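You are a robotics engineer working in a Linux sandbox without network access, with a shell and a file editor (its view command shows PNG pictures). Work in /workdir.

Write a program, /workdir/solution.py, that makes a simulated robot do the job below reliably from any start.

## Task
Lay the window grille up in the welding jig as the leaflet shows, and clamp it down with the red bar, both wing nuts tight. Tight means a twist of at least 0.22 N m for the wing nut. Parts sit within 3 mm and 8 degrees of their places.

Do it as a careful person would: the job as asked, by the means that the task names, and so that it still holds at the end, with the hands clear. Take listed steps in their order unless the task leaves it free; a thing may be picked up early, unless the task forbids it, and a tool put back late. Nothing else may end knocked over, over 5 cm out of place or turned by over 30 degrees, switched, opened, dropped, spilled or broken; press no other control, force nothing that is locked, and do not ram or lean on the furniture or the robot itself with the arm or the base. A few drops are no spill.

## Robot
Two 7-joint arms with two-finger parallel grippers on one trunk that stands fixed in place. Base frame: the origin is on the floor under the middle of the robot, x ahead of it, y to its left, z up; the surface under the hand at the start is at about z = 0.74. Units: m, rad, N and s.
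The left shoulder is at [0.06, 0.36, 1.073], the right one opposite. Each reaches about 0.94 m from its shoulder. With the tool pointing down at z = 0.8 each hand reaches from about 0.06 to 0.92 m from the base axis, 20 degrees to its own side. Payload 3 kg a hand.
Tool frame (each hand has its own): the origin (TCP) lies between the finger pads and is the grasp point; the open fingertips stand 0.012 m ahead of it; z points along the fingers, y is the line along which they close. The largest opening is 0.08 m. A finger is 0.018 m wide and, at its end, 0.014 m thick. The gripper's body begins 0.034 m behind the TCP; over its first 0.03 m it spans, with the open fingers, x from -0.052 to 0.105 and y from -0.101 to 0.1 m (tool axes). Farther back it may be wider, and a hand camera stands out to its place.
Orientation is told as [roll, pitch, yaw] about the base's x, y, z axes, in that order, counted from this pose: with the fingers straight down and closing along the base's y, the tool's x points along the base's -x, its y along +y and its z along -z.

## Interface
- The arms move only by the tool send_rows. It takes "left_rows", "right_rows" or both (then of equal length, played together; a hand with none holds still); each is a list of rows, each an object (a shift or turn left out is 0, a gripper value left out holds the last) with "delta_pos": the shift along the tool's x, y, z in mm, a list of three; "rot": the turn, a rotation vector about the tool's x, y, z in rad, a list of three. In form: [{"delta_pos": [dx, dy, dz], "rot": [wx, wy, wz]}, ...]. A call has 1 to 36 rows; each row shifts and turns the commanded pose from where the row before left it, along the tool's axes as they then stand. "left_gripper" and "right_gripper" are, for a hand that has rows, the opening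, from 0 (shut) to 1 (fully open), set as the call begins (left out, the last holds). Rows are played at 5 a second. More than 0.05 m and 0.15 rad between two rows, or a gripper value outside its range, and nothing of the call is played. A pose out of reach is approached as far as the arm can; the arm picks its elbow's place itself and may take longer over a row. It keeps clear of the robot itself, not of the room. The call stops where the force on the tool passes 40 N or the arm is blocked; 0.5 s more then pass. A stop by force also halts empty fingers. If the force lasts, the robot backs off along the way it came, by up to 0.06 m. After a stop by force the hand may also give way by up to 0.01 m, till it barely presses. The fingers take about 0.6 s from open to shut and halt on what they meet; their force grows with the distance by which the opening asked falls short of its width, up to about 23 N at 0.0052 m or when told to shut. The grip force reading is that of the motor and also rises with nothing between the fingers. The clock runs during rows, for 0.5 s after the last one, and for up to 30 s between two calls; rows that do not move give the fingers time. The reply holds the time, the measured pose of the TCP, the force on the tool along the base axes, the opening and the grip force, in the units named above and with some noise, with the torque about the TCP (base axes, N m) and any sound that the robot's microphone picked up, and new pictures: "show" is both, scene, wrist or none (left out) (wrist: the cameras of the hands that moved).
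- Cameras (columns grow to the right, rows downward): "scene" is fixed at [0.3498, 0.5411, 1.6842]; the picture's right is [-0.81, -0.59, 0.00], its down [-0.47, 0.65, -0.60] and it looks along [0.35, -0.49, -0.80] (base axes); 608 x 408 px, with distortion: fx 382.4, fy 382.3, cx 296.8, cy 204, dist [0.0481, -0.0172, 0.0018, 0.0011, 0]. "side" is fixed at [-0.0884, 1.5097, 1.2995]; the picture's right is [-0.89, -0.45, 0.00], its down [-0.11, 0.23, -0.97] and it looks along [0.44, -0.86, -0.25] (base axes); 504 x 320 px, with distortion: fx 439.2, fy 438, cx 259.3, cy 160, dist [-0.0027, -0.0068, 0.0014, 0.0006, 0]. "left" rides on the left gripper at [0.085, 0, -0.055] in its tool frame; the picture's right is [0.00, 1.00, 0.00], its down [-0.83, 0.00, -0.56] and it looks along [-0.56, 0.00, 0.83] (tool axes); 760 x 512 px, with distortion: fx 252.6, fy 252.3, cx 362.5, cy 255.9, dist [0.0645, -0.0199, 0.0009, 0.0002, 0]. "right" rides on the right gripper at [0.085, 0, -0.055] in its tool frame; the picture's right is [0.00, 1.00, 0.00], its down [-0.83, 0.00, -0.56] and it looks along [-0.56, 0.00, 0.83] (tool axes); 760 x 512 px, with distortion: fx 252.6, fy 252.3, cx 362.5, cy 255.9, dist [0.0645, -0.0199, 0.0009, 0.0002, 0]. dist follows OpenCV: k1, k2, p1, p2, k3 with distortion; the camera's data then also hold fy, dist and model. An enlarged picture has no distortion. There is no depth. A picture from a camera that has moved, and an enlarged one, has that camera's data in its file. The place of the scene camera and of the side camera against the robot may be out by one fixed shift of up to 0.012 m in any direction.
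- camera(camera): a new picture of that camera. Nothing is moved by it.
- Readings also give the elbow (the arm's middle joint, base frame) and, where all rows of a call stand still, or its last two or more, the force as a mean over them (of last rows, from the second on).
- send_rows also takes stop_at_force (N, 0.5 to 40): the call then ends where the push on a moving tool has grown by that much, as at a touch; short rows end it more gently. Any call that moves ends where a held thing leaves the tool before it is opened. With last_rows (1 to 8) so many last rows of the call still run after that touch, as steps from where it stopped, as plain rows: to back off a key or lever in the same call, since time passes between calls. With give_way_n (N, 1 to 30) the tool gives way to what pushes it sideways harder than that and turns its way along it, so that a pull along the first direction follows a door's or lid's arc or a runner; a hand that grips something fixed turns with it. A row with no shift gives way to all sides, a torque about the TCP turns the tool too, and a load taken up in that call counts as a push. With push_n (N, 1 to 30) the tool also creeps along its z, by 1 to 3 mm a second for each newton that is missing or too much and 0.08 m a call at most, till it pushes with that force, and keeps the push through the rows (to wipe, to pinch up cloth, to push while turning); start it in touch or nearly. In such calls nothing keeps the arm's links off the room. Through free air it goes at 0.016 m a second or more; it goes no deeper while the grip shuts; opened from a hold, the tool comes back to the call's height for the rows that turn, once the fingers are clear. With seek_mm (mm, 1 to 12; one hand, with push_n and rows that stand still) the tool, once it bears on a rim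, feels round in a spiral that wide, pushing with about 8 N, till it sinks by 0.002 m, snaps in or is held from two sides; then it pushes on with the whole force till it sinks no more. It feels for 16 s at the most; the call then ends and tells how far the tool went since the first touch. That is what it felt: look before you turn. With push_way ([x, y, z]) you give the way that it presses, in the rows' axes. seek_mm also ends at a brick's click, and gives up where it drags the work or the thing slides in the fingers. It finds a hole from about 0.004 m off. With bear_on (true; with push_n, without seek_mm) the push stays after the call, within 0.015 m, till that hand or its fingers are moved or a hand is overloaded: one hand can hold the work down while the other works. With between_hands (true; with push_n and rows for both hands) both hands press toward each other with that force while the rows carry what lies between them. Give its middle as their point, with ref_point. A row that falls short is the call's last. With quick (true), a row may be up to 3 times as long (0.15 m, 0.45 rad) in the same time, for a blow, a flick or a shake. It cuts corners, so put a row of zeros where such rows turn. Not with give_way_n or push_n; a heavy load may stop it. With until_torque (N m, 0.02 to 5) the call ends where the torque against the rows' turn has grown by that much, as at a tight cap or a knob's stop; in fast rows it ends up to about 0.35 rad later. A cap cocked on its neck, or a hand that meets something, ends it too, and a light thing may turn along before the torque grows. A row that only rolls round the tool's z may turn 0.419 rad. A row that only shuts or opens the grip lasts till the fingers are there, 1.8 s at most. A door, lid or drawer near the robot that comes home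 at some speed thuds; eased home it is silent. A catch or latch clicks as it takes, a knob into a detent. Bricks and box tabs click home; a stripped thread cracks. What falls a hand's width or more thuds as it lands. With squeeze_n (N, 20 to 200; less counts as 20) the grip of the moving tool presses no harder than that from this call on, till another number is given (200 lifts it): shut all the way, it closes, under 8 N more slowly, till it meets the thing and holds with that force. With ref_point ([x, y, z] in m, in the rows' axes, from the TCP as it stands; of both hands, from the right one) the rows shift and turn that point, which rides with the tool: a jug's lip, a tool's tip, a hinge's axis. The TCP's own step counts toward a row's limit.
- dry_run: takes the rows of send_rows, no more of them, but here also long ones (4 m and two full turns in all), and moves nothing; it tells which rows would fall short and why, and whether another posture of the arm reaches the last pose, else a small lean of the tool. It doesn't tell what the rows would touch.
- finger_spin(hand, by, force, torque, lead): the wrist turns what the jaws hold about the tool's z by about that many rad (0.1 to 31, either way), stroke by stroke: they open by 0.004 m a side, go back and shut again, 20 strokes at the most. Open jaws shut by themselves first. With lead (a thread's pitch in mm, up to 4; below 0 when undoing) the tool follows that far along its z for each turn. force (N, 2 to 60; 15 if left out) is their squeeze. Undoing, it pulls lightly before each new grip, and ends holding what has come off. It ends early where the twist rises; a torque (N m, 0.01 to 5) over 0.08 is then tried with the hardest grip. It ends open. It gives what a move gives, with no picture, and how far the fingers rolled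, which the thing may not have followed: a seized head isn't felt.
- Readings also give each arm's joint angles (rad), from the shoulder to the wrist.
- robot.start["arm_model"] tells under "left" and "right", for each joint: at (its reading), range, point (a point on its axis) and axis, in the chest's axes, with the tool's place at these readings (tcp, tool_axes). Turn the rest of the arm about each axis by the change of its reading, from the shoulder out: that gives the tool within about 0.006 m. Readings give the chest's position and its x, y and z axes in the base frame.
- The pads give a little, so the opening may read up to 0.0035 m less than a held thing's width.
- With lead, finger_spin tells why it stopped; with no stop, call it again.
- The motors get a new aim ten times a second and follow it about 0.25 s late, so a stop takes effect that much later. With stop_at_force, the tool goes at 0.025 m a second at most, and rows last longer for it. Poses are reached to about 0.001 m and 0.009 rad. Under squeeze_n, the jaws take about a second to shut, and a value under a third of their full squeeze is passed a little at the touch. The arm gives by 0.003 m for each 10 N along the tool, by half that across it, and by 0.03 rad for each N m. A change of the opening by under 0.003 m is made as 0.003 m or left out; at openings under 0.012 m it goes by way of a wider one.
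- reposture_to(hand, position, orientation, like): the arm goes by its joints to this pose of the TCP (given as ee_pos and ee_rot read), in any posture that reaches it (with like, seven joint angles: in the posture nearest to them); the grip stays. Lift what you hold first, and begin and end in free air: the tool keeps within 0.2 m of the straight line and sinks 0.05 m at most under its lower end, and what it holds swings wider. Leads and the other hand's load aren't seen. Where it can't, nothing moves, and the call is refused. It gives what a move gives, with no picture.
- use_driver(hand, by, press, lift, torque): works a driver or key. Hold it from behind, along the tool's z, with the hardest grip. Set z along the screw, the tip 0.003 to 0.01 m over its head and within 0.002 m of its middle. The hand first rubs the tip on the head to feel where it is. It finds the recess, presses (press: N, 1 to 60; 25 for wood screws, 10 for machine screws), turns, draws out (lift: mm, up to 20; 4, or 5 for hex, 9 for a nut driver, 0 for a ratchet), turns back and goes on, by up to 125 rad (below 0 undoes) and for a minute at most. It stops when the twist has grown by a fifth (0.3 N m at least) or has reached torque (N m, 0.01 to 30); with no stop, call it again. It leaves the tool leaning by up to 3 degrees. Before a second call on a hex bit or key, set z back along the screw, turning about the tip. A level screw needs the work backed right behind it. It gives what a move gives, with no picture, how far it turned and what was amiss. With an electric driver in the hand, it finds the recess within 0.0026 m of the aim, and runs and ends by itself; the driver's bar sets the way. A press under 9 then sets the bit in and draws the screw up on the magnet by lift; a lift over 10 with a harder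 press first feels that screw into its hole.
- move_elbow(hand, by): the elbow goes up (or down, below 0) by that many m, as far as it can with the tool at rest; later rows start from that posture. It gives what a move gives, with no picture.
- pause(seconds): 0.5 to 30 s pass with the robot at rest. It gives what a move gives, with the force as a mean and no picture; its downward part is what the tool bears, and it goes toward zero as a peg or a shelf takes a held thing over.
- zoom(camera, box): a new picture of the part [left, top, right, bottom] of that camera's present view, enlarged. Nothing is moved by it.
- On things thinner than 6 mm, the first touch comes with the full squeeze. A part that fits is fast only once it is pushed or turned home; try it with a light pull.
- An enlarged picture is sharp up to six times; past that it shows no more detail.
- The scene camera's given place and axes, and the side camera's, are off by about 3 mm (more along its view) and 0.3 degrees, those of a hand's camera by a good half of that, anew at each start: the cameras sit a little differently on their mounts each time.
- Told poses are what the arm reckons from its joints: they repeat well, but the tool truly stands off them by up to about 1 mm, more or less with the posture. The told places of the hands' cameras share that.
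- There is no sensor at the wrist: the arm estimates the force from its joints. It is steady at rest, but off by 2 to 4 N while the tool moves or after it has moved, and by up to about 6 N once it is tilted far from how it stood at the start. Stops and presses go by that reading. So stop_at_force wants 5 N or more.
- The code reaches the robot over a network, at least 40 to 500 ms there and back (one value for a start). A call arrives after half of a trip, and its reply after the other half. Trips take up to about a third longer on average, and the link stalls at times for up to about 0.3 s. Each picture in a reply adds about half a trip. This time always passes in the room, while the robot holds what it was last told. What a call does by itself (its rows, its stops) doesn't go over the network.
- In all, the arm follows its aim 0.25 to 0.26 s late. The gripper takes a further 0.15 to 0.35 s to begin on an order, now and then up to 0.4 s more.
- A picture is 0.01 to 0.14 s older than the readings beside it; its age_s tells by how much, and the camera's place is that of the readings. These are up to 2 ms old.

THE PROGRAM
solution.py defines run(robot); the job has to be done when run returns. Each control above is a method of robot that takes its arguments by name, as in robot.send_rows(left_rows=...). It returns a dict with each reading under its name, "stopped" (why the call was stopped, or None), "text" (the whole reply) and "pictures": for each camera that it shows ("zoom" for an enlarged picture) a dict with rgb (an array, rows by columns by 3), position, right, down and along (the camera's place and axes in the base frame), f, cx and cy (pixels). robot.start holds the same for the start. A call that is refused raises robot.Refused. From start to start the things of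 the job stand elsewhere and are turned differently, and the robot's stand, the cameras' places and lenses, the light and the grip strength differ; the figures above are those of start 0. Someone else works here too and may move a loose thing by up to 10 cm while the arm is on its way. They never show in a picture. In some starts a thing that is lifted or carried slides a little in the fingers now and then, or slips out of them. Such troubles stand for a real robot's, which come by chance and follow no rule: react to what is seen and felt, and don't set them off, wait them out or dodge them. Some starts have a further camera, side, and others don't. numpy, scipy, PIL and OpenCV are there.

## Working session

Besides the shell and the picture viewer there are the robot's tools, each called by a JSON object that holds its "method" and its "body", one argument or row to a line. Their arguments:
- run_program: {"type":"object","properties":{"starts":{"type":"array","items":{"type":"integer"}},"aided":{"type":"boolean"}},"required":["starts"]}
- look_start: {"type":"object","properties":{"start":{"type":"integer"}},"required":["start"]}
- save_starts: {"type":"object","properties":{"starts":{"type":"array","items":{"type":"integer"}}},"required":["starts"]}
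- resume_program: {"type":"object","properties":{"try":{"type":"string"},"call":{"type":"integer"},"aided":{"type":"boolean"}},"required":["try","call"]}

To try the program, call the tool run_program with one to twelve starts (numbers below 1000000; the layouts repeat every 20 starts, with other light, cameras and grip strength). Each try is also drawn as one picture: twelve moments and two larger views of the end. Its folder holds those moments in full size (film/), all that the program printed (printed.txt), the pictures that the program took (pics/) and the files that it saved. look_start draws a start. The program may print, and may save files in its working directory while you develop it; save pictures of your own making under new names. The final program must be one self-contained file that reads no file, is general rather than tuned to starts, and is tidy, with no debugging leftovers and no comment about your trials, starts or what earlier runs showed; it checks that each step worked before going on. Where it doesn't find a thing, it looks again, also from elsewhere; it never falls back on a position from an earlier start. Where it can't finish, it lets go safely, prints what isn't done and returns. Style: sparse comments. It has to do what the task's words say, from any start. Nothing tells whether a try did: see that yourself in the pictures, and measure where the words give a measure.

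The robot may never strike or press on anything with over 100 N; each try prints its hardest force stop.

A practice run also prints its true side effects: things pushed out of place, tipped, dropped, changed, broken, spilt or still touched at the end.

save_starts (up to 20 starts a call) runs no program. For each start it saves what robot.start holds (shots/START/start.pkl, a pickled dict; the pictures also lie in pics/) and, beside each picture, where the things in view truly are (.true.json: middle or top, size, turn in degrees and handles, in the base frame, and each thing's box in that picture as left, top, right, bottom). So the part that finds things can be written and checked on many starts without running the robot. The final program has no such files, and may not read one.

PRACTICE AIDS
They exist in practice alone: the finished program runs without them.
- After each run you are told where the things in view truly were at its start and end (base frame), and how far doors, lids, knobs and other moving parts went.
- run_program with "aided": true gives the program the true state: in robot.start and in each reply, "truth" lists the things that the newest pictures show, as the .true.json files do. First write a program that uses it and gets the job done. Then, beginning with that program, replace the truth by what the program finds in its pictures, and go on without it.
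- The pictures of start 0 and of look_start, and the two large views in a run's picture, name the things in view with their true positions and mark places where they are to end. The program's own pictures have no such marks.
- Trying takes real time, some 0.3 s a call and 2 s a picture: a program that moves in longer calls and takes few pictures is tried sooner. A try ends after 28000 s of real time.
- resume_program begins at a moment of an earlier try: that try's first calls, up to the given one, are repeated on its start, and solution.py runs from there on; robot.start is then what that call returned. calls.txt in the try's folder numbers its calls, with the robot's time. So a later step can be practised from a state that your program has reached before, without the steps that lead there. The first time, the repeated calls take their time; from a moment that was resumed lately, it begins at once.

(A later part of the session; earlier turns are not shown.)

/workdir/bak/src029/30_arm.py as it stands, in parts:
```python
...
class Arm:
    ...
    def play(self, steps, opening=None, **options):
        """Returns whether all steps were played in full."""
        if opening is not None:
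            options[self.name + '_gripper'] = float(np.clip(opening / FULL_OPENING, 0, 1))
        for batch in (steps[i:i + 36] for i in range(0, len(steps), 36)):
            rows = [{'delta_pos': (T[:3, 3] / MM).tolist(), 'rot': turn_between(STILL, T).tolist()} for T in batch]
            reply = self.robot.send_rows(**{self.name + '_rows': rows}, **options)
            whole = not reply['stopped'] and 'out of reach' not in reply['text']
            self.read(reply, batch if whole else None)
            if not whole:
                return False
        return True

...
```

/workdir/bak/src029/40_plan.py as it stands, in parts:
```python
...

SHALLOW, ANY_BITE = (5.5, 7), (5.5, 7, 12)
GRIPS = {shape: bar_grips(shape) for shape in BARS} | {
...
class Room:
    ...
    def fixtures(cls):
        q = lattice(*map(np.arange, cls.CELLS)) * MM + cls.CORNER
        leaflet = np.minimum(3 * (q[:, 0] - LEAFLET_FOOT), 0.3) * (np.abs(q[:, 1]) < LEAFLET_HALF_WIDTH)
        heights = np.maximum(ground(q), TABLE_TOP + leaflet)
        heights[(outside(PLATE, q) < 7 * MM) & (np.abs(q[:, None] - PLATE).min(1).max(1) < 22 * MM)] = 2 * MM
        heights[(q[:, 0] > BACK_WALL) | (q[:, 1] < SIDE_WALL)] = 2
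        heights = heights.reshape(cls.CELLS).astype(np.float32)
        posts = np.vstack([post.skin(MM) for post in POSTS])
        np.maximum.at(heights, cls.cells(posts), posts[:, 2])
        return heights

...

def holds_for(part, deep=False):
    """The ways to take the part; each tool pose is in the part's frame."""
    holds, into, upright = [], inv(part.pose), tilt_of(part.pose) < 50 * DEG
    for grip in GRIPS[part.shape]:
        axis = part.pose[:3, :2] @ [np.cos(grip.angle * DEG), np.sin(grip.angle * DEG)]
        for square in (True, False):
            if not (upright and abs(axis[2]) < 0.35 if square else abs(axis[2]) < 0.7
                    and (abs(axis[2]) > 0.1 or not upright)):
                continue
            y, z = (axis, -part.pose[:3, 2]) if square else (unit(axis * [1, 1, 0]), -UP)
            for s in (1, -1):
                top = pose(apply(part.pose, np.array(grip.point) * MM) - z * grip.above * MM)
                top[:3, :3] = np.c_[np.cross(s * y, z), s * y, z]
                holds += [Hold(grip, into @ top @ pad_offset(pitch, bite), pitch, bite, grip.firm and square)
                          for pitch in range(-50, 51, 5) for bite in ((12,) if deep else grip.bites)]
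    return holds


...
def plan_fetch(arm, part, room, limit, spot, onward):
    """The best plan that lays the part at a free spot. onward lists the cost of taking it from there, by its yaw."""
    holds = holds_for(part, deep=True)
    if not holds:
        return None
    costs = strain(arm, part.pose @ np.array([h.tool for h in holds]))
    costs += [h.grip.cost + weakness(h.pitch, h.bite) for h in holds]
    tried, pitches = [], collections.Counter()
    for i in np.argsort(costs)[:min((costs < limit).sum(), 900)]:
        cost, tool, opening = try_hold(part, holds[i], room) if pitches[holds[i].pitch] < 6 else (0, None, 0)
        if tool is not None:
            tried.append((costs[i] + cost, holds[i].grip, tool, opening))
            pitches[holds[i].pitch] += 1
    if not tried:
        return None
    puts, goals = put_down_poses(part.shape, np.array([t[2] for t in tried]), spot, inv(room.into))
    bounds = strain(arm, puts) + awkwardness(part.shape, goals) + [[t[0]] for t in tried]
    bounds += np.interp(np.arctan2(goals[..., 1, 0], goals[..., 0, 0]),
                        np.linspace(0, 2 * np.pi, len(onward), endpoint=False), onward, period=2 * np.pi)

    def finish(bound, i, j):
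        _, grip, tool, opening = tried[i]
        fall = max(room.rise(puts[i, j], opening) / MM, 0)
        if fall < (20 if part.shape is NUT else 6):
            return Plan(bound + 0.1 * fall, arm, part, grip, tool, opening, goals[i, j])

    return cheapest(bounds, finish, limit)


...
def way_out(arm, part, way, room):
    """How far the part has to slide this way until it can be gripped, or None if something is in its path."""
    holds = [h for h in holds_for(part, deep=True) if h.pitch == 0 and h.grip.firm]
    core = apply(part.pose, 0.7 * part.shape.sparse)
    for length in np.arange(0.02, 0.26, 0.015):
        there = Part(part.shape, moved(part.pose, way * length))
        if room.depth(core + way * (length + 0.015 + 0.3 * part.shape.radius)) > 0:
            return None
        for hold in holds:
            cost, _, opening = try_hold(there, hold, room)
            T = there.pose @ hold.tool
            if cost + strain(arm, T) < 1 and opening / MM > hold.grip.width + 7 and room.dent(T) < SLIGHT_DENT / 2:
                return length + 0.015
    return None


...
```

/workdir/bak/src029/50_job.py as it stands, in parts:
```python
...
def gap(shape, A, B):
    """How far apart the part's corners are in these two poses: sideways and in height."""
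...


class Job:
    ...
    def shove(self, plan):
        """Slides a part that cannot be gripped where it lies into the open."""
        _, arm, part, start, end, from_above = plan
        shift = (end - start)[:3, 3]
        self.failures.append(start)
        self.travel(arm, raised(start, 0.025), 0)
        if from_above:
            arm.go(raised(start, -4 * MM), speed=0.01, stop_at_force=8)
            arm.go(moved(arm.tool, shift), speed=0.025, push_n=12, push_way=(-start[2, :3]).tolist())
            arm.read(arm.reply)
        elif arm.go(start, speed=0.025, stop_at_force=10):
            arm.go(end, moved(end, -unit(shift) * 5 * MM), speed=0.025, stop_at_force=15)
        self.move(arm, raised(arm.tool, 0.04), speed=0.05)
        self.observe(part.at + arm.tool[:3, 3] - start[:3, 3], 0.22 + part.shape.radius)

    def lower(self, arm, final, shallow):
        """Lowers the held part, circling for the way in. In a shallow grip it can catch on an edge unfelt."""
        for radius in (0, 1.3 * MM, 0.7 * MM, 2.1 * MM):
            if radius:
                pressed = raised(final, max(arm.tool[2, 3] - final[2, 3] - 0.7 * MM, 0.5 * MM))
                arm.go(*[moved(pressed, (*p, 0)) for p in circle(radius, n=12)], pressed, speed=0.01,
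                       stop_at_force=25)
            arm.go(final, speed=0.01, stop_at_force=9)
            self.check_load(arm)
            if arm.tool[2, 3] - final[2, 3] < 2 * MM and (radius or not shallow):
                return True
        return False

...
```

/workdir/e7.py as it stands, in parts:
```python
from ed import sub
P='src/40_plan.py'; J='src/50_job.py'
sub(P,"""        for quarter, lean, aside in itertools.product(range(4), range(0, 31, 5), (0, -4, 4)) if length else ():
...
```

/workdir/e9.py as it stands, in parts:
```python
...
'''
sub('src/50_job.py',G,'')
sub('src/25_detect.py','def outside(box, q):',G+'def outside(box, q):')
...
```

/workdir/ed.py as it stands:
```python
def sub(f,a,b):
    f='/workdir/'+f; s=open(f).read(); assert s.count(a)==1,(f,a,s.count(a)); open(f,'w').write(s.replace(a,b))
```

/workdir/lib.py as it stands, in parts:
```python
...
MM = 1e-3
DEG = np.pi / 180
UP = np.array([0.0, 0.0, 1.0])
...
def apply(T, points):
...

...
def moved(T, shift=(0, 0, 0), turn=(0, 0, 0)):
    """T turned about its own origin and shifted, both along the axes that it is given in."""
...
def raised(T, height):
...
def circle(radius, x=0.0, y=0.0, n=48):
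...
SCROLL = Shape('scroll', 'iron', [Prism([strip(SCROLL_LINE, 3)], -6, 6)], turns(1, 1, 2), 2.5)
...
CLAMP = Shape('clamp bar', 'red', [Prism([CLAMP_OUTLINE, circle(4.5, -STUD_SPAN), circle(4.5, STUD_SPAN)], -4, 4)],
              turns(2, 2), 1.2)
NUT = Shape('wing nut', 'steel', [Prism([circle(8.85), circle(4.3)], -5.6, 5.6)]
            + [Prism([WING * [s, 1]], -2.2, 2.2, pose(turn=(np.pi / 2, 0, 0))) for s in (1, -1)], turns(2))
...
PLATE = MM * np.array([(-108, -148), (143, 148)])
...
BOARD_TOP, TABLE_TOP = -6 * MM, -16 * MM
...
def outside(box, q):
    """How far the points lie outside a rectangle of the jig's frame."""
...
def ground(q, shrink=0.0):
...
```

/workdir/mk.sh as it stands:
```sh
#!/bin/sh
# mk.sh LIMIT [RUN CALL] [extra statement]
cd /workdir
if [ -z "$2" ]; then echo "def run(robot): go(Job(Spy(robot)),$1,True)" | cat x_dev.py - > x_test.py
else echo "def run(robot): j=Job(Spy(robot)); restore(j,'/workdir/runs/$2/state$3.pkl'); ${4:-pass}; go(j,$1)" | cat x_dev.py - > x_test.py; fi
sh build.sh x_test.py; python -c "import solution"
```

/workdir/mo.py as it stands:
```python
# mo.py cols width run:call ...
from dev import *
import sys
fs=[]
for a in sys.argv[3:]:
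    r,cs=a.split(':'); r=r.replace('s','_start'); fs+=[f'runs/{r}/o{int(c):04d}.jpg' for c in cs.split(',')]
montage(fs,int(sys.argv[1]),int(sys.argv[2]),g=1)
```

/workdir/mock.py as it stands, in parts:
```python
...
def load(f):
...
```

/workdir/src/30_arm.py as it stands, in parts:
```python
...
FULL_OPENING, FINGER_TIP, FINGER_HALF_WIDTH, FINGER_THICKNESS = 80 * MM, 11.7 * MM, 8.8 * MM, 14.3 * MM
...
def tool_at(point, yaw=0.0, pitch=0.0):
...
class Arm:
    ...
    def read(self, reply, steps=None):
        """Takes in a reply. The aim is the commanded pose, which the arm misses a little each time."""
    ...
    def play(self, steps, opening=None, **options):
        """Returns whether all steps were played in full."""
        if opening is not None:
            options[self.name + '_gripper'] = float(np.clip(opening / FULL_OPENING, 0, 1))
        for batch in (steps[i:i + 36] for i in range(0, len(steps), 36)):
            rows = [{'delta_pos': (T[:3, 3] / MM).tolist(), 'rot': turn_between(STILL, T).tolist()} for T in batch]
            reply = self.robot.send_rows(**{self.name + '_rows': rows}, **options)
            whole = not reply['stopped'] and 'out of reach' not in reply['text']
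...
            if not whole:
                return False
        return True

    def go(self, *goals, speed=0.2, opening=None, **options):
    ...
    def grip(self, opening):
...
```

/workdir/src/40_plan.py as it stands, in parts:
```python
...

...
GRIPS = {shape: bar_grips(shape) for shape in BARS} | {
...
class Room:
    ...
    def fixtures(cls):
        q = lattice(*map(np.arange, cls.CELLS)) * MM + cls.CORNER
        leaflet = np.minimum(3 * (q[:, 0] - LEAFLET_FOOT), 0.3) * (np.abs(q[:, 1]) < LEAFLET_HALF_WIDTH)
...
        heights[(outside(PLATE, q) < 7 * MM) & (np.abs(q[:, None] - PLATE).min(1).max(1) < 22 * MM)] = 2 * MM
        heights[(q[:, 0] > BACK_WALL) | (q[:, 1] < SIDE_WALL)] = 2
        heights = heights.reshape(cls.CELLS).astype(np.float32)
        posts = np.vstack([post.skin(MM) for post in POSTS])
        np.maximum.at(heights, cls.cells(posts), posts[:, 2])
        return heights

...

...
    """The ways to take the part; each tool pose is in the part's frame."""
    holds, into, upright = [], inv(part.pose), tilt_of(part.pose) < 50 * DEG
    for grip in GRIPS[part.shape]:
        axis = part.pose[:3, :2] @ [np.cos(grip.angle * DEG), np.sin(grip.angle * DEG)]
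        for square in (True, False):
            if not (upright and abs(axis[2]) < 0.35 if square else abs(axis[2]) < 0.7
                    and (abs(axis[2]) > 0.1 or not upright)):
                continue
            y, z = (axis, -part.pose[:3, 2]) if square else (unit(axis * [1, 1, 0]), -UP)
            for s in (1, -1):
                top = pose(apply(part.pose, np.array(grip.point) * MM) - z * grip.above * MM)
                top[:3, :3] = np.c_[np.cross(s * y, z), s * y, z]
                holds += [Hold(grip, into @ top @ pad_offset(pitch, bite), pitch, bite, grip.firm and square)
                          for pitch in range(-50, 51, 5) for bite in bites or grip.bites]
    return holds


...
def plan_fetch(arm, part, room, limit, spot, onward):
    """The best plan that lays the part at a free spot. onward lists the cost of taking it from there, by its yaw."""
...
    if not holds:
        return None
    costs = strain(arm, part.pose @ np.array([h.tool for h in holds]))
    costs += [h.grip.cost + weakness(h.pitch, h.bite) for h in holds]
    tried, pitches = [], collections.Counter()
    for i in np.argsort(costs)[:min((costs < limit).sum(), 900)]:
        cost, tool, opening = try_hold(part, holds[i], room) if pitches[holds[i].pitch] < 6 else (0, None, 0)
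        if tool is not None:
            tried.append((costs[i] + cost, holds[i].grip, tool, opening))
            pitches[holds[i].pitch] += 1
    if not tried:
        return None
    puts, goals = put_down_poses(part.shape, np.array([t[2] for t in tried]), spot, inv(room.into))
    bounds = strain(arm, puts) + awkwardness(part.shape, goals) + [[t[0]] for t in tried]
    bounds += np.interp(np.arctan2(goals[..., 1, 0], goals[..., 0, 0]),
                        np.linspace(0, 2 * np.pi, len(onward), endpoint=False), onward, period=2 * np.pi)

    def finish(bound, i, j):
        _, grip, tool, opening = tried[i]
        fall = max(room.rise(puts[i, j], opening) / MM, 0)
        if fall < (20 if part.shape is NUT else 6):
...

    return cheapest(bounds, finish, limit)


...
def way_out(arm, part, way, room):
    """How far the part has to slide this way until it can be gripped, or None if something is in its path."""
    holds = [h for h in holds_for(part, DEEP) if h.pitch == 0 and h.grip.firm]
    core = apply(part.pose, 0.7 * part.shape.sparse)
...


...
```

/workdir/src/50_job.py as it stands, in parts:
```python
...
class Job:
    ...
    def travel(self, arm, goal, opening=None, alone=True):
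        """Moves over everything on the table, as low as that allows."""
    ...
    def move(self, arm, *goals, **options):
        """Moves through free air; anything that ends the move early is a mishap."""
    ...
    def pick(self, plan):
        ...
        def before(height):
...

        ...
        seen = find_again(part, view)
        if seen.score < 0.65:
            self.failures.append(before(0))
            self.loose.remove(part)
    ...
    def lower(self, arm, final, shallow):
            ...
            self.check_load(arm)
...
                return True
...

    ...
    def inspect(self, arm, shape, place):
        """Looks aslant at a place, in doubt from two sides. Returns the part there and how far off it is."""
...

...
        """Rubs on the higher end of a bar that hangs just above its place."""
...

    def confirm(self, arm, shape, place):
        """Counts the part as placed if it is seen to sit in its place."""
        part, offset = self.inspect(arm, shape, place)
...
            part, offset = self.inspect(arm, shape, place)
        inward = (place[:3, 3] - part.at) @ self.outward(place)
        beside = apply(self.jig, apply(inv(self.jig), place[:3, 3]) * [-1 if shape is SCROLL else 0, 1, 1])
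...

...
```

```bash
cd /workdir && cat > e10.py <<'EOF'
from ed import sub
sub('src/40_plan.py','def holds_for(part, deep=False):','def holds_for(part, bites=None):')
sub('src/40_plan.py','for bite in ((12,) if deep else grip.bites)]','for bite in bites or grip.bites]')
sub('src/40_plan.py','''    holds = holds_for(part, deep=True)
''','''    holds = holds_for(part, (5.5, 12) if part.shape is SCROLL else DEEP)
''')
sub('src/40_plan.py','holds_for(part, deep=True) if h.pitch','holds_for(part, DEEP) if h.pitch')
sub('src/40_plan.py','SHALLOW, ANY_BITE = (5.5, 7), (5.5, 7, 12)','SHALLOW, DEEP, ANY_BITE = (5.5, 7), (12,), (5.5, 7, 12)')
sub('src/40_plan.py','heights = np.maximum(ground(q), TABLE_TOP + leaflet)','heights = np.maximum(ground(q) + 0.8 * MM * (outside(PLATE, q) > 0), TABLE_TOP + leaflet)')
sub('src/50_job.py',"""            if arm.tool[2, 3] - final[2, 3] < 2 * MM and (radius or not shallow):""",
"""            if arm.tool[2, 3] - final[2, 3] < (3.2 if arm.load.shape is NUT else 2) * MM and (radius or not shallow):""")
sub('src/50_job.py',"""    def confirm(self, arm, shape, place):
        \"\"\"Counts the part as placed if it is seen to sit in its place.\"\"\"
        part, offset = self.inspect(arm, shape, place)
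""","""    def settle(self, arm, part):
        \"\"\"Rubs on the higher end of a bar that hangs just above its place.\"\"\"
        ends = apply(part.pose, part.shape.high * [[0.7, 0, 1], [-0.7, 0, 1]])
        touch = tool_at(ends[ends[:, 2].argmax()] + UP * FINGER_TIP, -arm.side * 45 * DEG)
        self.travel(arm, raised(touch, 8 * MM), 0)
        arm.go(raised(touch, -8 * MM), speed=0.01, stop_at_force=10)
        arm.go(*[moved(arm.tool, (*p, 0)) for p in circle(1.5 * MM, n=12)], speed=0.01, push_n=10)
        self.move(arm, raised(touch, 0.03), speed=0.05)

    def confirm(self, arm, shape, place):
        \"\"\"Counts the part as placed if it is seen to sit in its place.\"\"\"
        part, offset = self.inspect(arm, shape, place)
        if shape is CLAMP and np.isinf(offset) and gap(shape, part.pose, place)[1] < 12 * MM:
            self.settle(arm, part)
            part, offset = self.inspect(arm, shape, place)
""")
sub('src/50_job.py',"""            arm.read(arm.reply)
""","")
sub('src/30_arm.py',"self.read(reply, batch if whole else None)","self.read(reply, batch if whole and 'push_n' not in options else None)")
EOF
python e10.py && sh build.sh; export OMP_NUM_THREADS=1 OPENBLAS_NUM_THREADS=1; (python mock.py 028s69:222 > /tmp/a.txt) & python mock.py 028s76:17 | cut -c1-220; wait; cut -c1-220 /tmp/a.txt; python mo.py 2 600 028s61:20,26
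```

```text
== 028s76:17 18
  long r l c4.5 g-24/90/12 o24 tcp9 p-10 roll12 sl3 d0 f7 2s
  scroll [t0 r c2.0 g0/90/52 o64 tcp10 p-25 roll0 sl216 f0] l c0.9 g0/0/16 o19 tcp8 p-5 roll0 sl17 d0 f0 2s
  scroll [t0 r c2.7 g0/90/52 o64 tcp11 p35 roll0 sl196 f0] l c0.8 g0/0/16 o19 tcp7 p0 roll0 sl89 d0 f0 1s
  spear  [t0 r c3.3 g0/59/21 o33 tcp8 p0 roll0 sl191 f0] r c3.3 g0/121/21 o33 tcp10 p40 roll0 sl6 d0 f3 1s
  spear  [t40 r c4.2 g0/0/40 o52 tcp8 p38 roll10 sl46 f0] l c2.3 g0/59/21 o33 tcp13 p35 roll0 sl18 d0 f0 1s
  clamp  l c2.5 g42/90/22 o34 tcp10 p-0 roll0 sl45 d38 f0 0s
  wing n [t24 r c1.6 g0/0/40 o52 tcp16 p7 roll21 sl179 f0] l c0.0 g0/0/40 o52 tcp13 p0 roll0 sl77 d0 f0 0s
== 028s69:222 9
  scroll [t12 r c3.4 g0/0/16 o21 tcp15 p30 roll0 sl122 f0] r c0.8 g0/0/16 o19 tcp7 p-0 roll0 sl35 d0 f0 2s
  spear  [t36 r c4.9 g0/0/40 o52 tcp9 p30 roll8 sl91 f0] l c3.1 g0/59/21 o33 tcp13 p35 roll0 sl2 d0 f0 1s
  clamp  l c2.5 g-42/90/22 o34 tcp10 p-0 roll0 sl26 d42 f0 0s
  wing n [t0 r c0.0 g0/0/40 o52 tcp13 p-0 roll0 sl199 f0] l c0.0 g0/0/40 o52 tcp13 p0 roll0 sl62 d0 f0 0s
```

View /workdir/v/a.png

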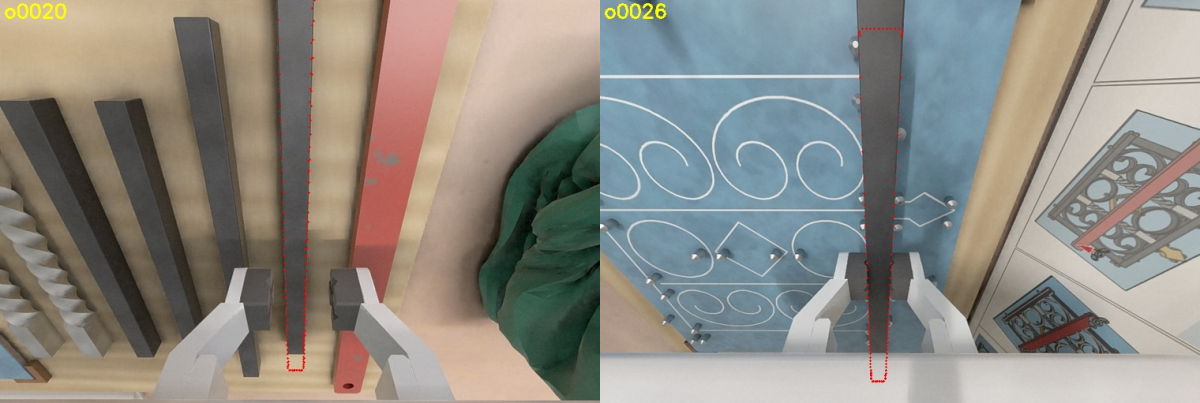

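```bash
cd /workdir && python - <<'EOF'
from ed import sub
sub('src/50_job.py',"""        if seen.score < 0.65:
            self.failures.append(before(0))""","""        if seen.score < (0.65 if self.failures else 0.77):
            self.failures.append(before(0))""")
EOF
sh mk.sh 25
```

```text
(no output)
```

{"method": "run_program", "body": {
  "starts": [103,104,105,108,110,111]
}}

```text
start 103: the program ran to its end; ended at 1418 s after 516 calls; force stops 1, the hardest at 43 N; side effects: none; picture: runs/030_start103/film.png
truly, at the start (base frame, m): long rail middle [0.725, 0.301, 0.756], turned -90.0 degrees; long rail middle [0.725, 0.337, 0.756], turned -90.0 degrees; plain bar middle [0.725, 0.229, 0.756], turned -90.0 degrees; plain bar middle [0.81, 0.264, 0.756], turned 89.0 degrees; twisted bar middle [0.76, 0.159, 0.756], turned -96.0 degrees; twisted bar middle [0.725, 0.193, 0.756], turned -90.0 degrees; iron scroll middle [0.823, -0.235, 0.756], turned -90.0 degrees; iron scroll middle [0.823, -0.321, 0.756], turned -90.0 degrees; iron scroll middle [0.894, -0.399, 0.754], turned 79.0 degrees; iron scroll middle [0.709, -0.235, 0.756], turned -90.0 degrees; iron ring middle [0.73, -0.353, 0.756], turned -54.0 degrees; iron ring middle [0.705, -0.467, 0.753], turned 37.0 degrees; brass diamond middle [0.555, -0.154, 0.753], turned -83.0 degrees; brass spear tip middle [0.554, -0.443, 0.752], turned -56.0 degrees; brass spear tip middle [0.656, -0.368, 0.756], turned 161.0 degrees; clamp bar middle [0.725, 0.377, 0.754], turned -90.0 degrees
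truly, at the end (base frame, m): long rail middle [0.616, -0.026, 0.762], turned -180.0 degrees; long rail middle [0.798, -0.026, 0.762], turned -180.0 degrees; plain bar middle [0.707, -0.13, 0.762], turned -90.0 degrees; plain bar middle [0.706, 0.078, 0.762], turned 90.0 degrees; twisted bar middle [0.708, 0.009, 0.762], turned 90.0 degrees; twisted bar middle [0.708, -0.061, 0.762], turned -90.0 degrees; iron scroll middle [0.75, 0.043, 0.762], turned -90.0 degrees; iron scroll middle [0.75, -0.095, 0.762], turned 90.0 degrees; iron scroll middle [0.665, 0.043, 0.762], turned -90.0 degrees; iron scroll middle [0.664, -0.096, 0.762], turned 91.0 degrees; iron ring middle [0.764, -0.026, 0.762], turned -86.0 degrees; iron ring middle [0.659, -0.092, 0.774], turned -32.0 degrees; brass diamond middle [0.554, -0.155, 0.753], turned -83.0 degrees; brass spear tip middle [0.553, -0.443, 0.752], turned -56.0 degrees; brass spear tip middle [0.657, -0.368, 0.756], turned 161.0 degrees; clamp bar middle [0.725, 0.377, 0.754], turned -90.0 degrees
UNFINISHED 516 Unfinished('no ring was found')

start 104: the program ran to its end; ended at 1418 s after 481 calls; force stops 1, the hardest at 40 N; side effects: none; picture: runs/030_start104/film.png
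truly, at the start (base frame, m): long rail middle [0.675, 0.401, 0.756], turned -90.0 degrees; long rail middle [0.675, 0.437, 0.756], turned -90.0 degrees; plain bar middle [0.735, 0.325, 0.756], turned -90.0 degrees; plain bar middle [0.647, 0.364, 0.756], turned 89.0 degrees; twisted bar middle [0.675, 0.257, 0.756], turned -90.0 degrees; twisted bar middle [0.675, 0.293, 0.756], turned -90.0 degrees; iron scroll middle [0.773, -0.135, 0.756], turned -90.0 degrees; iron scroll middle [0.811, -0.223, 0.756], turned 57.0 degrees; iron scroll middle [0.819, -0.363, 0.754], turned -65.0 degrees; iron scroll middle [0.666, -0.121, 0.756], turned 93.0 degrees; iron ring middle [0.673, -0.221, 0.756], turned -90.0 degrees; iron ring middle [0.664, -0.336, 0.756], turned -51.0 degrees; brass diamond middle [0.461, -0.048, 0.746], turned -118.0 degrees; brass spear tip middle [0.504, -0.223, 0.752], turned 61.0 degrees; brass spear tip middle [0.596, -0.23, 0.756], turned 98.0 degrees; clamp bar middle [0.675, 0.477, 0.754], turned -90.0 degrees
truly, at the end (base frame, m): long rail middle [0.566, 0.075, 0.762], turned -180.0 degrees; long rail middle [0.747, 0.075, 0.762], turned -180.0 degrees; plain bar middle [0.656, -0.029, 0.762], turned -90.0 degrees; plain bar middle [0.657, 0.179, 0.762], turned 90.0 degrees; twisted bar middle [0.657, 0.11, 0.762], turned -90.0 degrees; twisted bar middle [0.657, 0.04, 0.762], turned -90.0 degrees; iron scroll middle [0.699, 0.144, 0.762], turned -90.0 degrees; iron scroll middle [0.615, 0.005, 0.762], turned 90.0 degrees; iron scroll middle [0.614, 0.145, 0.762], turned -90.0 degrees; iron scroll middle [0.699, 0.006, 0.762], turned 90.0 degrees; iron ring middle [0.6, 0.076, 0.762], turned -117.0 degrees; iron ring middle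 [0.713, 0.076, 0.762], turned -101.0 degrees; brass diamond middle [0.657, 0.076, 0.762], turned -90.0 degrees; brass spear tip middle [0.774, 0.041, 0.762], turned -89.0 degrees; brass spear tip middle [0.774, 0.109, 0.762], turned -90.0 degrees; clamp bar middle [0.657, 0.075, 0.772], turned -180.0 degrees
DONE 481 mishaps 7 elbow 0.126 cpu 100

start 105: the program ran to its end; ended at 1123 s after 404 calls; force stops 0; side effects: none; picture: runs/030_start105/film.png
truly, at the start (base frame, m): long rail middle [0.675, 0.351, 0.756], turned -90.0 degrees; long rail middle [0.675, 0.387, 0.756], turned -90.0 degrees; plain bar middle [0.675, 0.279, 0.756], turned -90.0 degrees; plain bar middle [0.675, 0.315, 0.756], turned -90.0 degrees; twisted bar middle [0.744, 0.209, 0.756], turned -90.0 degrees; twisted bar middle [0.675, 0.243, 0.756], turned -90.0 degrees; iron scroll middle [0.763, -0.174, 0.756], turned 103.0 degrees; iron scroll middle [0.825, -0.273, 0.756], turned 73.0 degrees; iron scroll middle [0.788, -0.362, 0.756], turned 86.0 degrees; iron scroll middle [0.659, -0.185, 0.756], turned -90.0 degrees; iron ring middle [0.673, -0.271, 0.756], turned -90.0 degrees; iron ring middle [0.69, -0.396, 0.756], turned 127.0 degrees; brass diamond middle [0.411, -0.182, 0.746], turned -102.0 degrees; brass spear tip middle [0.408, -0.339, 0.746], turned 110.0 degrees; brass spear tip middle [0.604, -0.306, 0.756], turned -116.0 degrees; clamp bar middle [0.675, 0.427, 0.754], turned -90.0 degrees
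truly, at the end (base frame, m): long rail middle [0.566, 0.025, 0.762], turned -180.0 degrees; long rail middle [0.748, 0.025, 0.762], turned -180.0 degrees; plain bar middle [0.656, 0.129, 0.762], turned -90.0 degrees; plain bar middle [0.656, -0.079, 0.762], turned -90.0 degrees; twisted bar middle [0.657, 0.06, 0.762], turned -90.0 degrees; twisted bar middle [0.657, -0.01, 0.762], turned -90.0 degrees; iron scroll middle [0.615, 0.094, 0.762], turned -90.0 degrees; iron scroll middle [0.615, -0.045, 0.762], turned 90.0 degrees; iron scroll middle [0.7, -0.044, 0.762], turned 90.0 degrees; iron scroll middle [0.7, 0.095, 0.762], turned -90.0 degrees; iron ring middle [0.601, 0.025, 0.762], turned -167.0 degrees; iron ring middle [0.714, 0.025, 0.762], turned 91.0 degrees; brass diamond middle [0.657, 0.025, 0.762], turned -90.0 degrees; brass spear tip middle [0.775, 0.059, 0.762], turned -90.0 degrees; brass spear tip middle [0.774, -0.009, 0.762], turned -90.0 degrees; clamp bar middle [0.657, 0.025, 0.772], turned 180.0 degrees
DONE 404 mishaps 1 elbow 0.204 cpu 64

start 108: the program ran to its end; ended at 1178 s after 427 calls; force stops 0; side effects: none; picture: runs/030_start108/film.png
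truly, at the start (base frame, m): long rail middle [0.675, 0.351, 0.756], turned -90.0 degrees; long rail middle [0.574, 0.387, 0.756], turned 91.0 degrees; plain bar middle [0.675, 0.279, 0.756], turned -90.0 degrees; plain bar middle [0.675, 0.315, 0.756], turned -90.0 degrees; twisted bar middle [0.675, 0.207, 0.756], turned -90.0 degrees; twisted bar middle [0.675, 0.243, 0.756], turned -90.0 degrees; iron scroll middle [0.773, -0.185, 0.756], turned -90.0 degrees; iron scroll middle [0.773, -0.271, 0.756], turned -90.0 degrees; iron scroll middle [0.819, -0.37, 0.756], turned -4.0 degrees; iron scroll middle [0.659, -0.185, 0.756], turned -90.0 degrees; iron ring middle [0.689, -0.305, 0.756], turned 179.0 degrees; iron ring middle [0.678, -0.41, 0.754], turned -146.0 degrees; brass diamond middle [0.448, -0.145, 0.746], turned 83.0 degrees; brass spear tip middle [0.559, -0.197, 0.756], turned 48.0 degrees; brass spear tip middle [0.502, -0.364, 0.746], turned 167.0 degrees; clamp bar middle [0.675, 0.427, 0.754], turned -90.0 degrees
truly, at the end (base frame, m): long rail middle [0.566, 0.025, 0.762], turned 180.0 degrees; long rail middle [0.747, 0.025, 0.762], turned 0.0 degrees; plain bar middle [0.656, 0.129, 0.762], turned -90.0 degrees; plain bar middle [0.657, -0.078, 0.762], turned -90.0 degrees; twisted bar middle [0.657, -0.01, 0.762], turned -90.0 degrees; twisted bar middle [0.657, 0.06, 0.762], turned -90.0 degrees; iron scroll middle [0.614, 0.095, 0.762], turned -90.0 degrees; iron scroll middle [0.615, -0.044, 0.762], turned 90.0 degrees; iron scroll middle [0.699, -0.044, 0.762], turned 90.0 degrees; iron scroll middle [0.699, 0.095, 0.762], turned -90.0 degrees; iron ring middle [0.714, 0.025, 0.762], turned 142.0 degrees; iron ring middle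 [0.6, 0.025, 0.762], turned 109.0 degrees; brass diamond middle [0.656, 0.025, 0.762], turned 90.0 degrees; brass spear tip middle [0.774, -0.009, 0.762], turned -90.0 degrees; brass spear tip middle [0.775, 0.06, 0.762], turned -90.0 degrees; clamp bar middle [0.657, 0.025, 0.772], turned 180.0 degrees
DONE 427 mishaps 1 elbow 0.166 cpu 71

start 110: the program did not end by itself; ended at 461 s after 151 calls; force stops 0; side effects: none; picture: runs/030_start110/film.png
truly, at the start (base frame, m): long rail middle [0.675, 0.351, 0.756], turned -90.0 degrees; long rail middle [0.675, 0.387, 0.756], turned -90.0 degrees; plain bar middle [0.675, 0.279, 0.756], turned -90.0 degrees; plain bar middle [0.675, 0.315, 0.756], turned -90.0 degrees; twisted bar middle [0.675, 0.207, 0.756], turned -90.0 degrees; twisted bar middle [0.675, 0.243, 0.756], turned -90.0 degrees; iron scroll middle [0.773, -0.185, 0.756], turned -90.0 degrees; iron scroll middle [0.773, -0.271, 0.756], turned -90.0 degrees; iron scroll middle [0.821, -0.409, 0.755], turned -28.0 degrees; iron scroll middle [0.659, -0.185, 0.756], turned -90.0 degrees; iron ring middle [0.673, -0.271, 0.756], turned -90.0 degrees; iron ring middle [0.674, -0.394, 0.756], turned 163.0 degrees; brass diamond middle [0.42, -0.196, 0.746], turned 39.0 degrees; brass spear tip middle [0.601, -0.274, 0.756], turned 108.0 degrees; brass spear tip middle [0.39, -0.311, 0.746], turned 156.0 degrees; clamp bar middle [0.675, 0.427, 0.754], turned -90.0 degrees
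truly, at the end (base frame, m): long rail middle [0.566, 0.026, 0.762], turned 180.0 degrees; long rail middle [0.748, 0.026, 0.762], turned 0.0 degrees; plain bar middle [0.675, 0.279, 0.756], turned -90.0 degrees; plain bar middle [0.656, -0.078, 0.762], turned 90.0 degrees; twisted bar middle [0.675, 0.207, 0.756], turned -90.0 degrees; twisted bar middle [0.675, 0.243, 0.756], turned -90.0 degrees; iron scroll middle [0.773, -0.185, 0.756], turned -90.0 degrees; iron scroll middle [0.773, -0.271, 0.756], turned -90.0 degrees; iron scroll middle [0.821, -0.409, 0.755], turned -28.0 degrees; iron scroll middle [0.659, -0.185, 0.756], turned -90.0 degrees; iron ring middle [0.673, -0.271, 0.756], turned -90.0 degrees; iron ring middle [0.674, -0.394, 0.756], turned 162.0 degrees; brass diamond middle [0.42, -0.196, 0.746], turned 39.0 degrees; brass spear tip middle [0.601, -0.274, 0.756], turned 108.0 degrees; brass spear tip middle [0.39, -0.311, 0.746], turned 156.0 degrees; clamp bar middle [0.675, 0.427, 0.754], turned -90.0 degrees

start 111: the program ran to its end; ended at 1174 s after 415 calls; force stops 0; side effects: none; picture: runs/030_start111/film.png
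truly, at the start (base frame, m): long rail middle [0.642, 0.42, 0.746], turned 88.0 degrees; long rail middle [0.675, 0.337, 0.756], turned -90.0 degrees; plain bar middle [0.675, 0.229, 0.756], turned -90.0 degrees; plain bar middle [0.675, 0.265, 0.756], turned -90.0 degrees; twisted bar middle [0.675, 0.157, 0.756], turned -90.0 degrees; twisted bar middle [0.675, 0.193, 0.756], turned -90.0 degrees; iron scroll middle [0.773, -0.235, 0.756], turned -90.0 degrees; iron scroll middle [0.773, -0.321, 0.756], turned -90.0 degrees; iron scroll middle [0.81, -0.417, 0.756], turned 163.0 degrees; iron scroll middle [0.659, -0.235, 0.756], turned -90.0 degrees; iron ring middle [0.673, -0.321, 0.756], turned -90.0 degrees; iron ring middle [0.638, -0.47, 0.752], turned -174.0 degrees; brass diamond middle [0.508, -0.255, 0.754], turned -76.0 degrees; brass spear tip middle [0.577, -0.23, 0.756], turned -178.0 degrees; brass spear tip middle [0.609, -0.365, 0.756], turned 73.0 degrees; clamp bar middle [0.675, 0.377, 0.754], turned -90.0 degrees
truly, at the end (base frame, m): long rail middle [0.566, -0.025, 0.762], turned 0.0 degrees; long rail middle [0.747, -0.025, 0.762], turned -180.0 degrees; plain bar middle [0.656, 0.079, 0.762], turned -90.0 degrees; plain bar middle [0.657, -0.129, 0.762], turned -90.0 degrees; twisted bar middle [0.657, 0.01, 0.762], turned -90.0 degrees; twisted bar middle [0.657, -0.06, 0.762], turned -90.0 degrees; iron scroll middle [0.615, 0.045, 0.762], turned -90.0 degrees; iron scroll middle [0.615, -0.094, 0.762], turned 90.0 degrees; iron scroll middle [0.7, -0.094, 0.762], turned 90.0 degrees; iron scroll middle [0.699, 0.044, 0.762], turned -90.0 degrees; iron ring middle [0.713, -0.024, 0.762], turned -122.0 degrees; iron ring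 middle [0.6, -0.025, 0.762], turned 80.0 degrees; brass diamond middle [0.656, -0.025, 0.762], turned -90.0 degrees; brass spear tip middle [0.774, 0.01, 0.762], turned -90.0 degrees; brass spear tip middle [0.775, -0.059, 0.762], turned -90.0 degrees; clamp bar middle [0.656, -0.025, 0.772], turned -180.0 degrees
DONE 415 mishaps 1 elbow 0.174 cpu 73
```

```bash
cd /workdir; ls runs/030_start110 | grep -v '^o0' | tr '\n' ' '; cat runs/030_start110/printed.txt | tail -5; tail -3 runs/030_start110/calls.txt | cut -c1-200; sed -e 's/  */ /g' runs/030_start110/log.txt | sed -n '/== 2 plain/,$p' | grep -v "touch'\]" | cut -c1-150 | tail -42
```

```text
calls.txt film film.png full.txt log.txt pics printed.txt solution.py state118.pkl state148.pkl state17.pkl state43.pkl 149 457.3 s send_rows
150 460.4 s send_rows
151 460.6 s zoom
#118 == 2 plain bar cpu147
 #118 pick l c1.3 at[674.3 314.3 753.5] t0 g12/90/12 o20 tcp11 p25 roll0 sl188 to [438.7 4.1]
 #120 again 0.98 [ 0.3 -0.2 0. ][ 0. -0. -0.2] 
 #123 grip 11.8
 #130 observe cl94 pl100 tw87 tw76 sc93 sc90 sc90/t14 sc81/t85 ri84 ri82 di88 sp89 sp91 wi82 wi75/t50
 #130 pick r c0.6 at[439.2 3.5 743.7] t0 g18/90/12 o24 tcp9 p10 roll0 sl124 to [656.1 -79.6]
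 #133 again 0.97 [ 0.8 -0.4 0.2][0. 0. 0.] 
 #136 grip 11.5
 #139 track 0.88 [-0.8 -0.1 -2.1][0. 2.7 0.3]
 #139 track 0.88 [-0.8 -0.1 -0. ][-0. 0. 0.4]
 #141 track 0.96 [-0.3 0. -0.1][-0.1 1.1 -0. ]
 #141 track 0.94 [-0.2 0. 0. ][0. 0. 0.]
 #144 lower True [ 0.2 0.3 -0. ][ 0.1 0.1 -0.2] F[-1.2 1.4 0.8] w11.5 partz 6.0
 #148 track 0.85 [-0. 0.2 -0. ][ 0. -0. -0.3]
 #148 track 0.79 [-0.5 -1.2 -4.5][38.1 0.1 -0.1]
 #148 inspect 0.6 0.86 [ 0. 0.2 -0. ][ 0. -0. -0.3] 
#148 == 3 plain bar cpu152
```

```bash
cd /workdir && sed -e 's/  */ /g' runs/030_start110/log.txt | grep "==\|!!\|again;\|trying\|observe\|pick" | cut -c1-170 | head -40; ls -la runs/030_start110 | awk '{s+=$5} END {print s/1e6, NR}'; du -sh runs/030_start110 runs/030_start104; df -h /workdir /tmp | tail -2; free -m | head -2; tail -2 runs/030_start110/full.txt | cut -c1-200
```

```text
 #12 observe cl93 lo96 lo95 pl98 pl76 tw95 tw94 wi63/t50
 #15 observe cl93 lo96 lo95 pl98 pl76 tw95 tw94 ri91 di78 sp92 sp92 wi76 wi65/t50
 #17 observe cl93 lo96 lo95 pl98 pl76 tw95 tw94 sc95/t13 sc90 sc91 sc69 ri94 ri86 di78 sp92 sp92 wi76 wi61/t50
#17 == 0 long rail cpu22
 #17 pick l c1.1 at[674.9 350.2 753.7] t0 g-18/90/12 o24 tcp9 p5 roll0 sl36 to [746.7 23.8]
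the long rail slipped out of the fingers; trying again
 #27 observe cl93 lo99 pl80 pl78 tw100 tw93 sc95/t13 sc90 sc91 sc83/t79 ri94 ri100/t85 di78 sp92 sp92 wi76 wi67/t50
 #27 pick l c1.9 at[674.8 386.1 753.8] t0 g18/90/12 o24 tcp14 p-15 roll0 sl63 to [746.7 23.8]
#43 == 1 long rail cpu32
 #45 observe cl93 pl97 pl73 tw91 tw79 sc91/t81 sc95/t13 sc92/t81 sc90 ri94 ri100/t85 di78 sp92 sp92 wi76
 #48 observe cl93 pl97 pl73 tw91 tw79 sc91/t81 sc95/t13 sc92/t81 sc90 ri94 ri100/t85 di77 sp92 sp93 wi76 wi73/t50
 #50 observe cl93 pl97 pl73 tw91 tw79 sc91/t81 sc92/t81 sc91 sc94/t12 ri94 ri100/t85 di77 sp93 sp92 wi76 wi60/t50
 #53 observe cl93 pl97 pl73 tw91 tw79 sc91/t81 sc92/t81 sc91 sc94/t12 ri94 ri100/t85 di77 sp93 sp92 wi76 wi60/t50
 #55 observe cl93 pl97 pl73 tw91 tw79 sc91/t81 sc92/t81 sc91 sc94/t12 ri94 ri100/t85 di95 sp93 sp92 wi76 wi60/t50
 #58 observe cl93 pl97 pl73 tw91 tw79 sc96 sc91/t81 sc93 sc92/t81 ri96 ri94 di95 sp95 sp92 wi76 wi60/t50
 #60 observe cl93 pl97 pl73 tw91 tw79 sc96 sc91/t81 sc93 sc92/t81 ri96 ri94 di88 sp95 sp98 wi76 wi60/t50
 #62 observe cl93 pl97 pl73 tw91 tw79 sc91/t81 sc93 sc92/t81 sc93 ri96 ri88 di88 sp95 sp97 wi76 wi64/t50
 #64 observe cl93 pl97 pl73 tw91 tw79 sc91/t81 sc93 sc92/t81 sc93 ri96 ri88 di88 sp93 sp97 wi80 wi77/t50
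 #67 observe cl87 pl86 pl84 tw90 tw73 sc93 sc87/t87 sc93 sc66/t90 ri96 ri88 di88 sp93 sp97 wi80 wi77/t50
 #69 observe cl87 pl86 pl84 tw90 tw73 sc93 sc87/t87 sc93 sc66/t90 ri96 ri88 di88 sp93 sp97 wi80 wi77/t50
 #71 observe cl98 pl86 pl84 tw90 tw73 sc93 sc87/t87 sc93 sc66/t90 ri96 ri88 di88 sp93 sp97 wi80 wi77/t50
 #73 observe cl98 pl86 pl84 tw90 tw73 sc93 sc87/t87 sc93 sc66/t90 ri96 ri88 di88 sp93 sp97 wi80 wi77/t50
 #75 observe cl91 pl94 pl73 tw86 tw80 sc92/t81 sc93 sc90/t81 sc93 ri96 ri88 di88 sp93 sp97 wi80 wi77/t50
 #78 observe cl91 pl94 pl73 tw86 tw80 sc92/t81 sc93 sc90/t81 sc93 ri88 ri87 di96/t17 sp92 sp87 wi80/t50 wi74
 #80 observe cl91 pl94 pl73 tw86 tw80 sc92/t81 sc93/t12 sc90/t81 sc88 ri90 ri81 di96/t17 sp93 sp87 wi80/t50 wi74
 #83 observe cl91 pl94 pl93 tw86 tw80 sc92/t81 sc93/t12 sc90/t81 sc88 ri90 ri81 di96/t17 sp93 sp87 wi80/t50 wi74
 #85 observe cl91 pl94 pl93 tw86 tw80 sc92/t81 sc93/t12 sc90/t81 sc88 ri90 ri81 di96/t17 sp93 sp87 wi80/t50 wi74
 #88 observe cl91 pl94 pl93 tw86 tw80 sc92/t81 sc93 sc93 sc90 ri93 ri90 di96/t17 sp94 sp87 wi80/t50 wi74
 #90 observe cl91 pl94 pl93 tw86 tw80 sc92/t81 sc93 sc93 sc90 ri93 ri90 di88 sp99 sp94 wi80/t50 wi74
 #92 observe cl91 pl94 pl93 tw86 tw80 sc92/t81 sc93 sc90 sc90/t14 ri84 ri82 di88 sp94 sp91 wi85 wi60/t50
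 #94 observe cl91 pl94 pl93 tw86 tw80 sc92/t81 sc93 sc90 sc90/t14 ri84 ri82 di88 sp89 sp91 wi82 wi75/t50
 #96 observe cl94 lo90 pl86 tw87 tw76 sc93 sc90 sc90/t14 sc81/t85 ri84 ri82 di88 sp89 sp91 wi82 wi75/t50
 #96 pick l c1.9 at[698.8 269.8 753.6] t0 g12/90/12 o20 tcp13 p20 roll0 sl156 to [565.7 24. ]
#118 == 2 plain bar cpu147
 #118 pick l c1.3 at[674.3 314.3 753.5] t0 g12/90/12 o20 tcp11 p25 roll0 sl188 to [438.7 4.1]
 #130 observe cl94 pl100 tw87 tw76 sc93 sc90 sc90/t14 sc81/t85 ri84 ri82 di88 sp89 sp91 wi82 wi75/t50
 #130 pick r c0.6 at[439.2 3.5 743.7] t0 g18/90/12 o24 tcp9 p10 roll0 sl124 to [656.1 -79.6]
#148 == 3 plain bar cpu152
71.4238 99
96M	runs/030_start110
231M	runs/030_start104
/dev/vda        252G  6.0G   76G   8% /
/dev/vda        252G  6.0G   76G   8% /
               total        used        free      shared  buff/cache   available
Mem:            3984         320        3704          13         167        3663
149 send_rows r 457.3 [0.4797, -0.4157, 0.9544] [0.002, -0.005, -0.002] [-2.3, 2.5, 0.0] [-0.22, -0.14, -0.03] 0.08 [-0.194, -0.188, 0.061, 2.621, 0.021, 0.703, -0.147] [0.082, -0.359, 1.3991] None
150 send_rows l 460.4 [0.7204, 0.3549, 1.0949] [-0.002, 0.333, -0.011] [-0.7, 0.6, -1.8] [-0.04, -0.1, 0.16] 0.0797 [0.148, 0.648, -0.232, 1.038, 0.12, 1.803, -0.063] [0.3149, 0.341, 1.277] None
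```

```bash
cd /workdir && python mo.py 2 760 030s110:27,45,75,130
```

```text
(no output)
```

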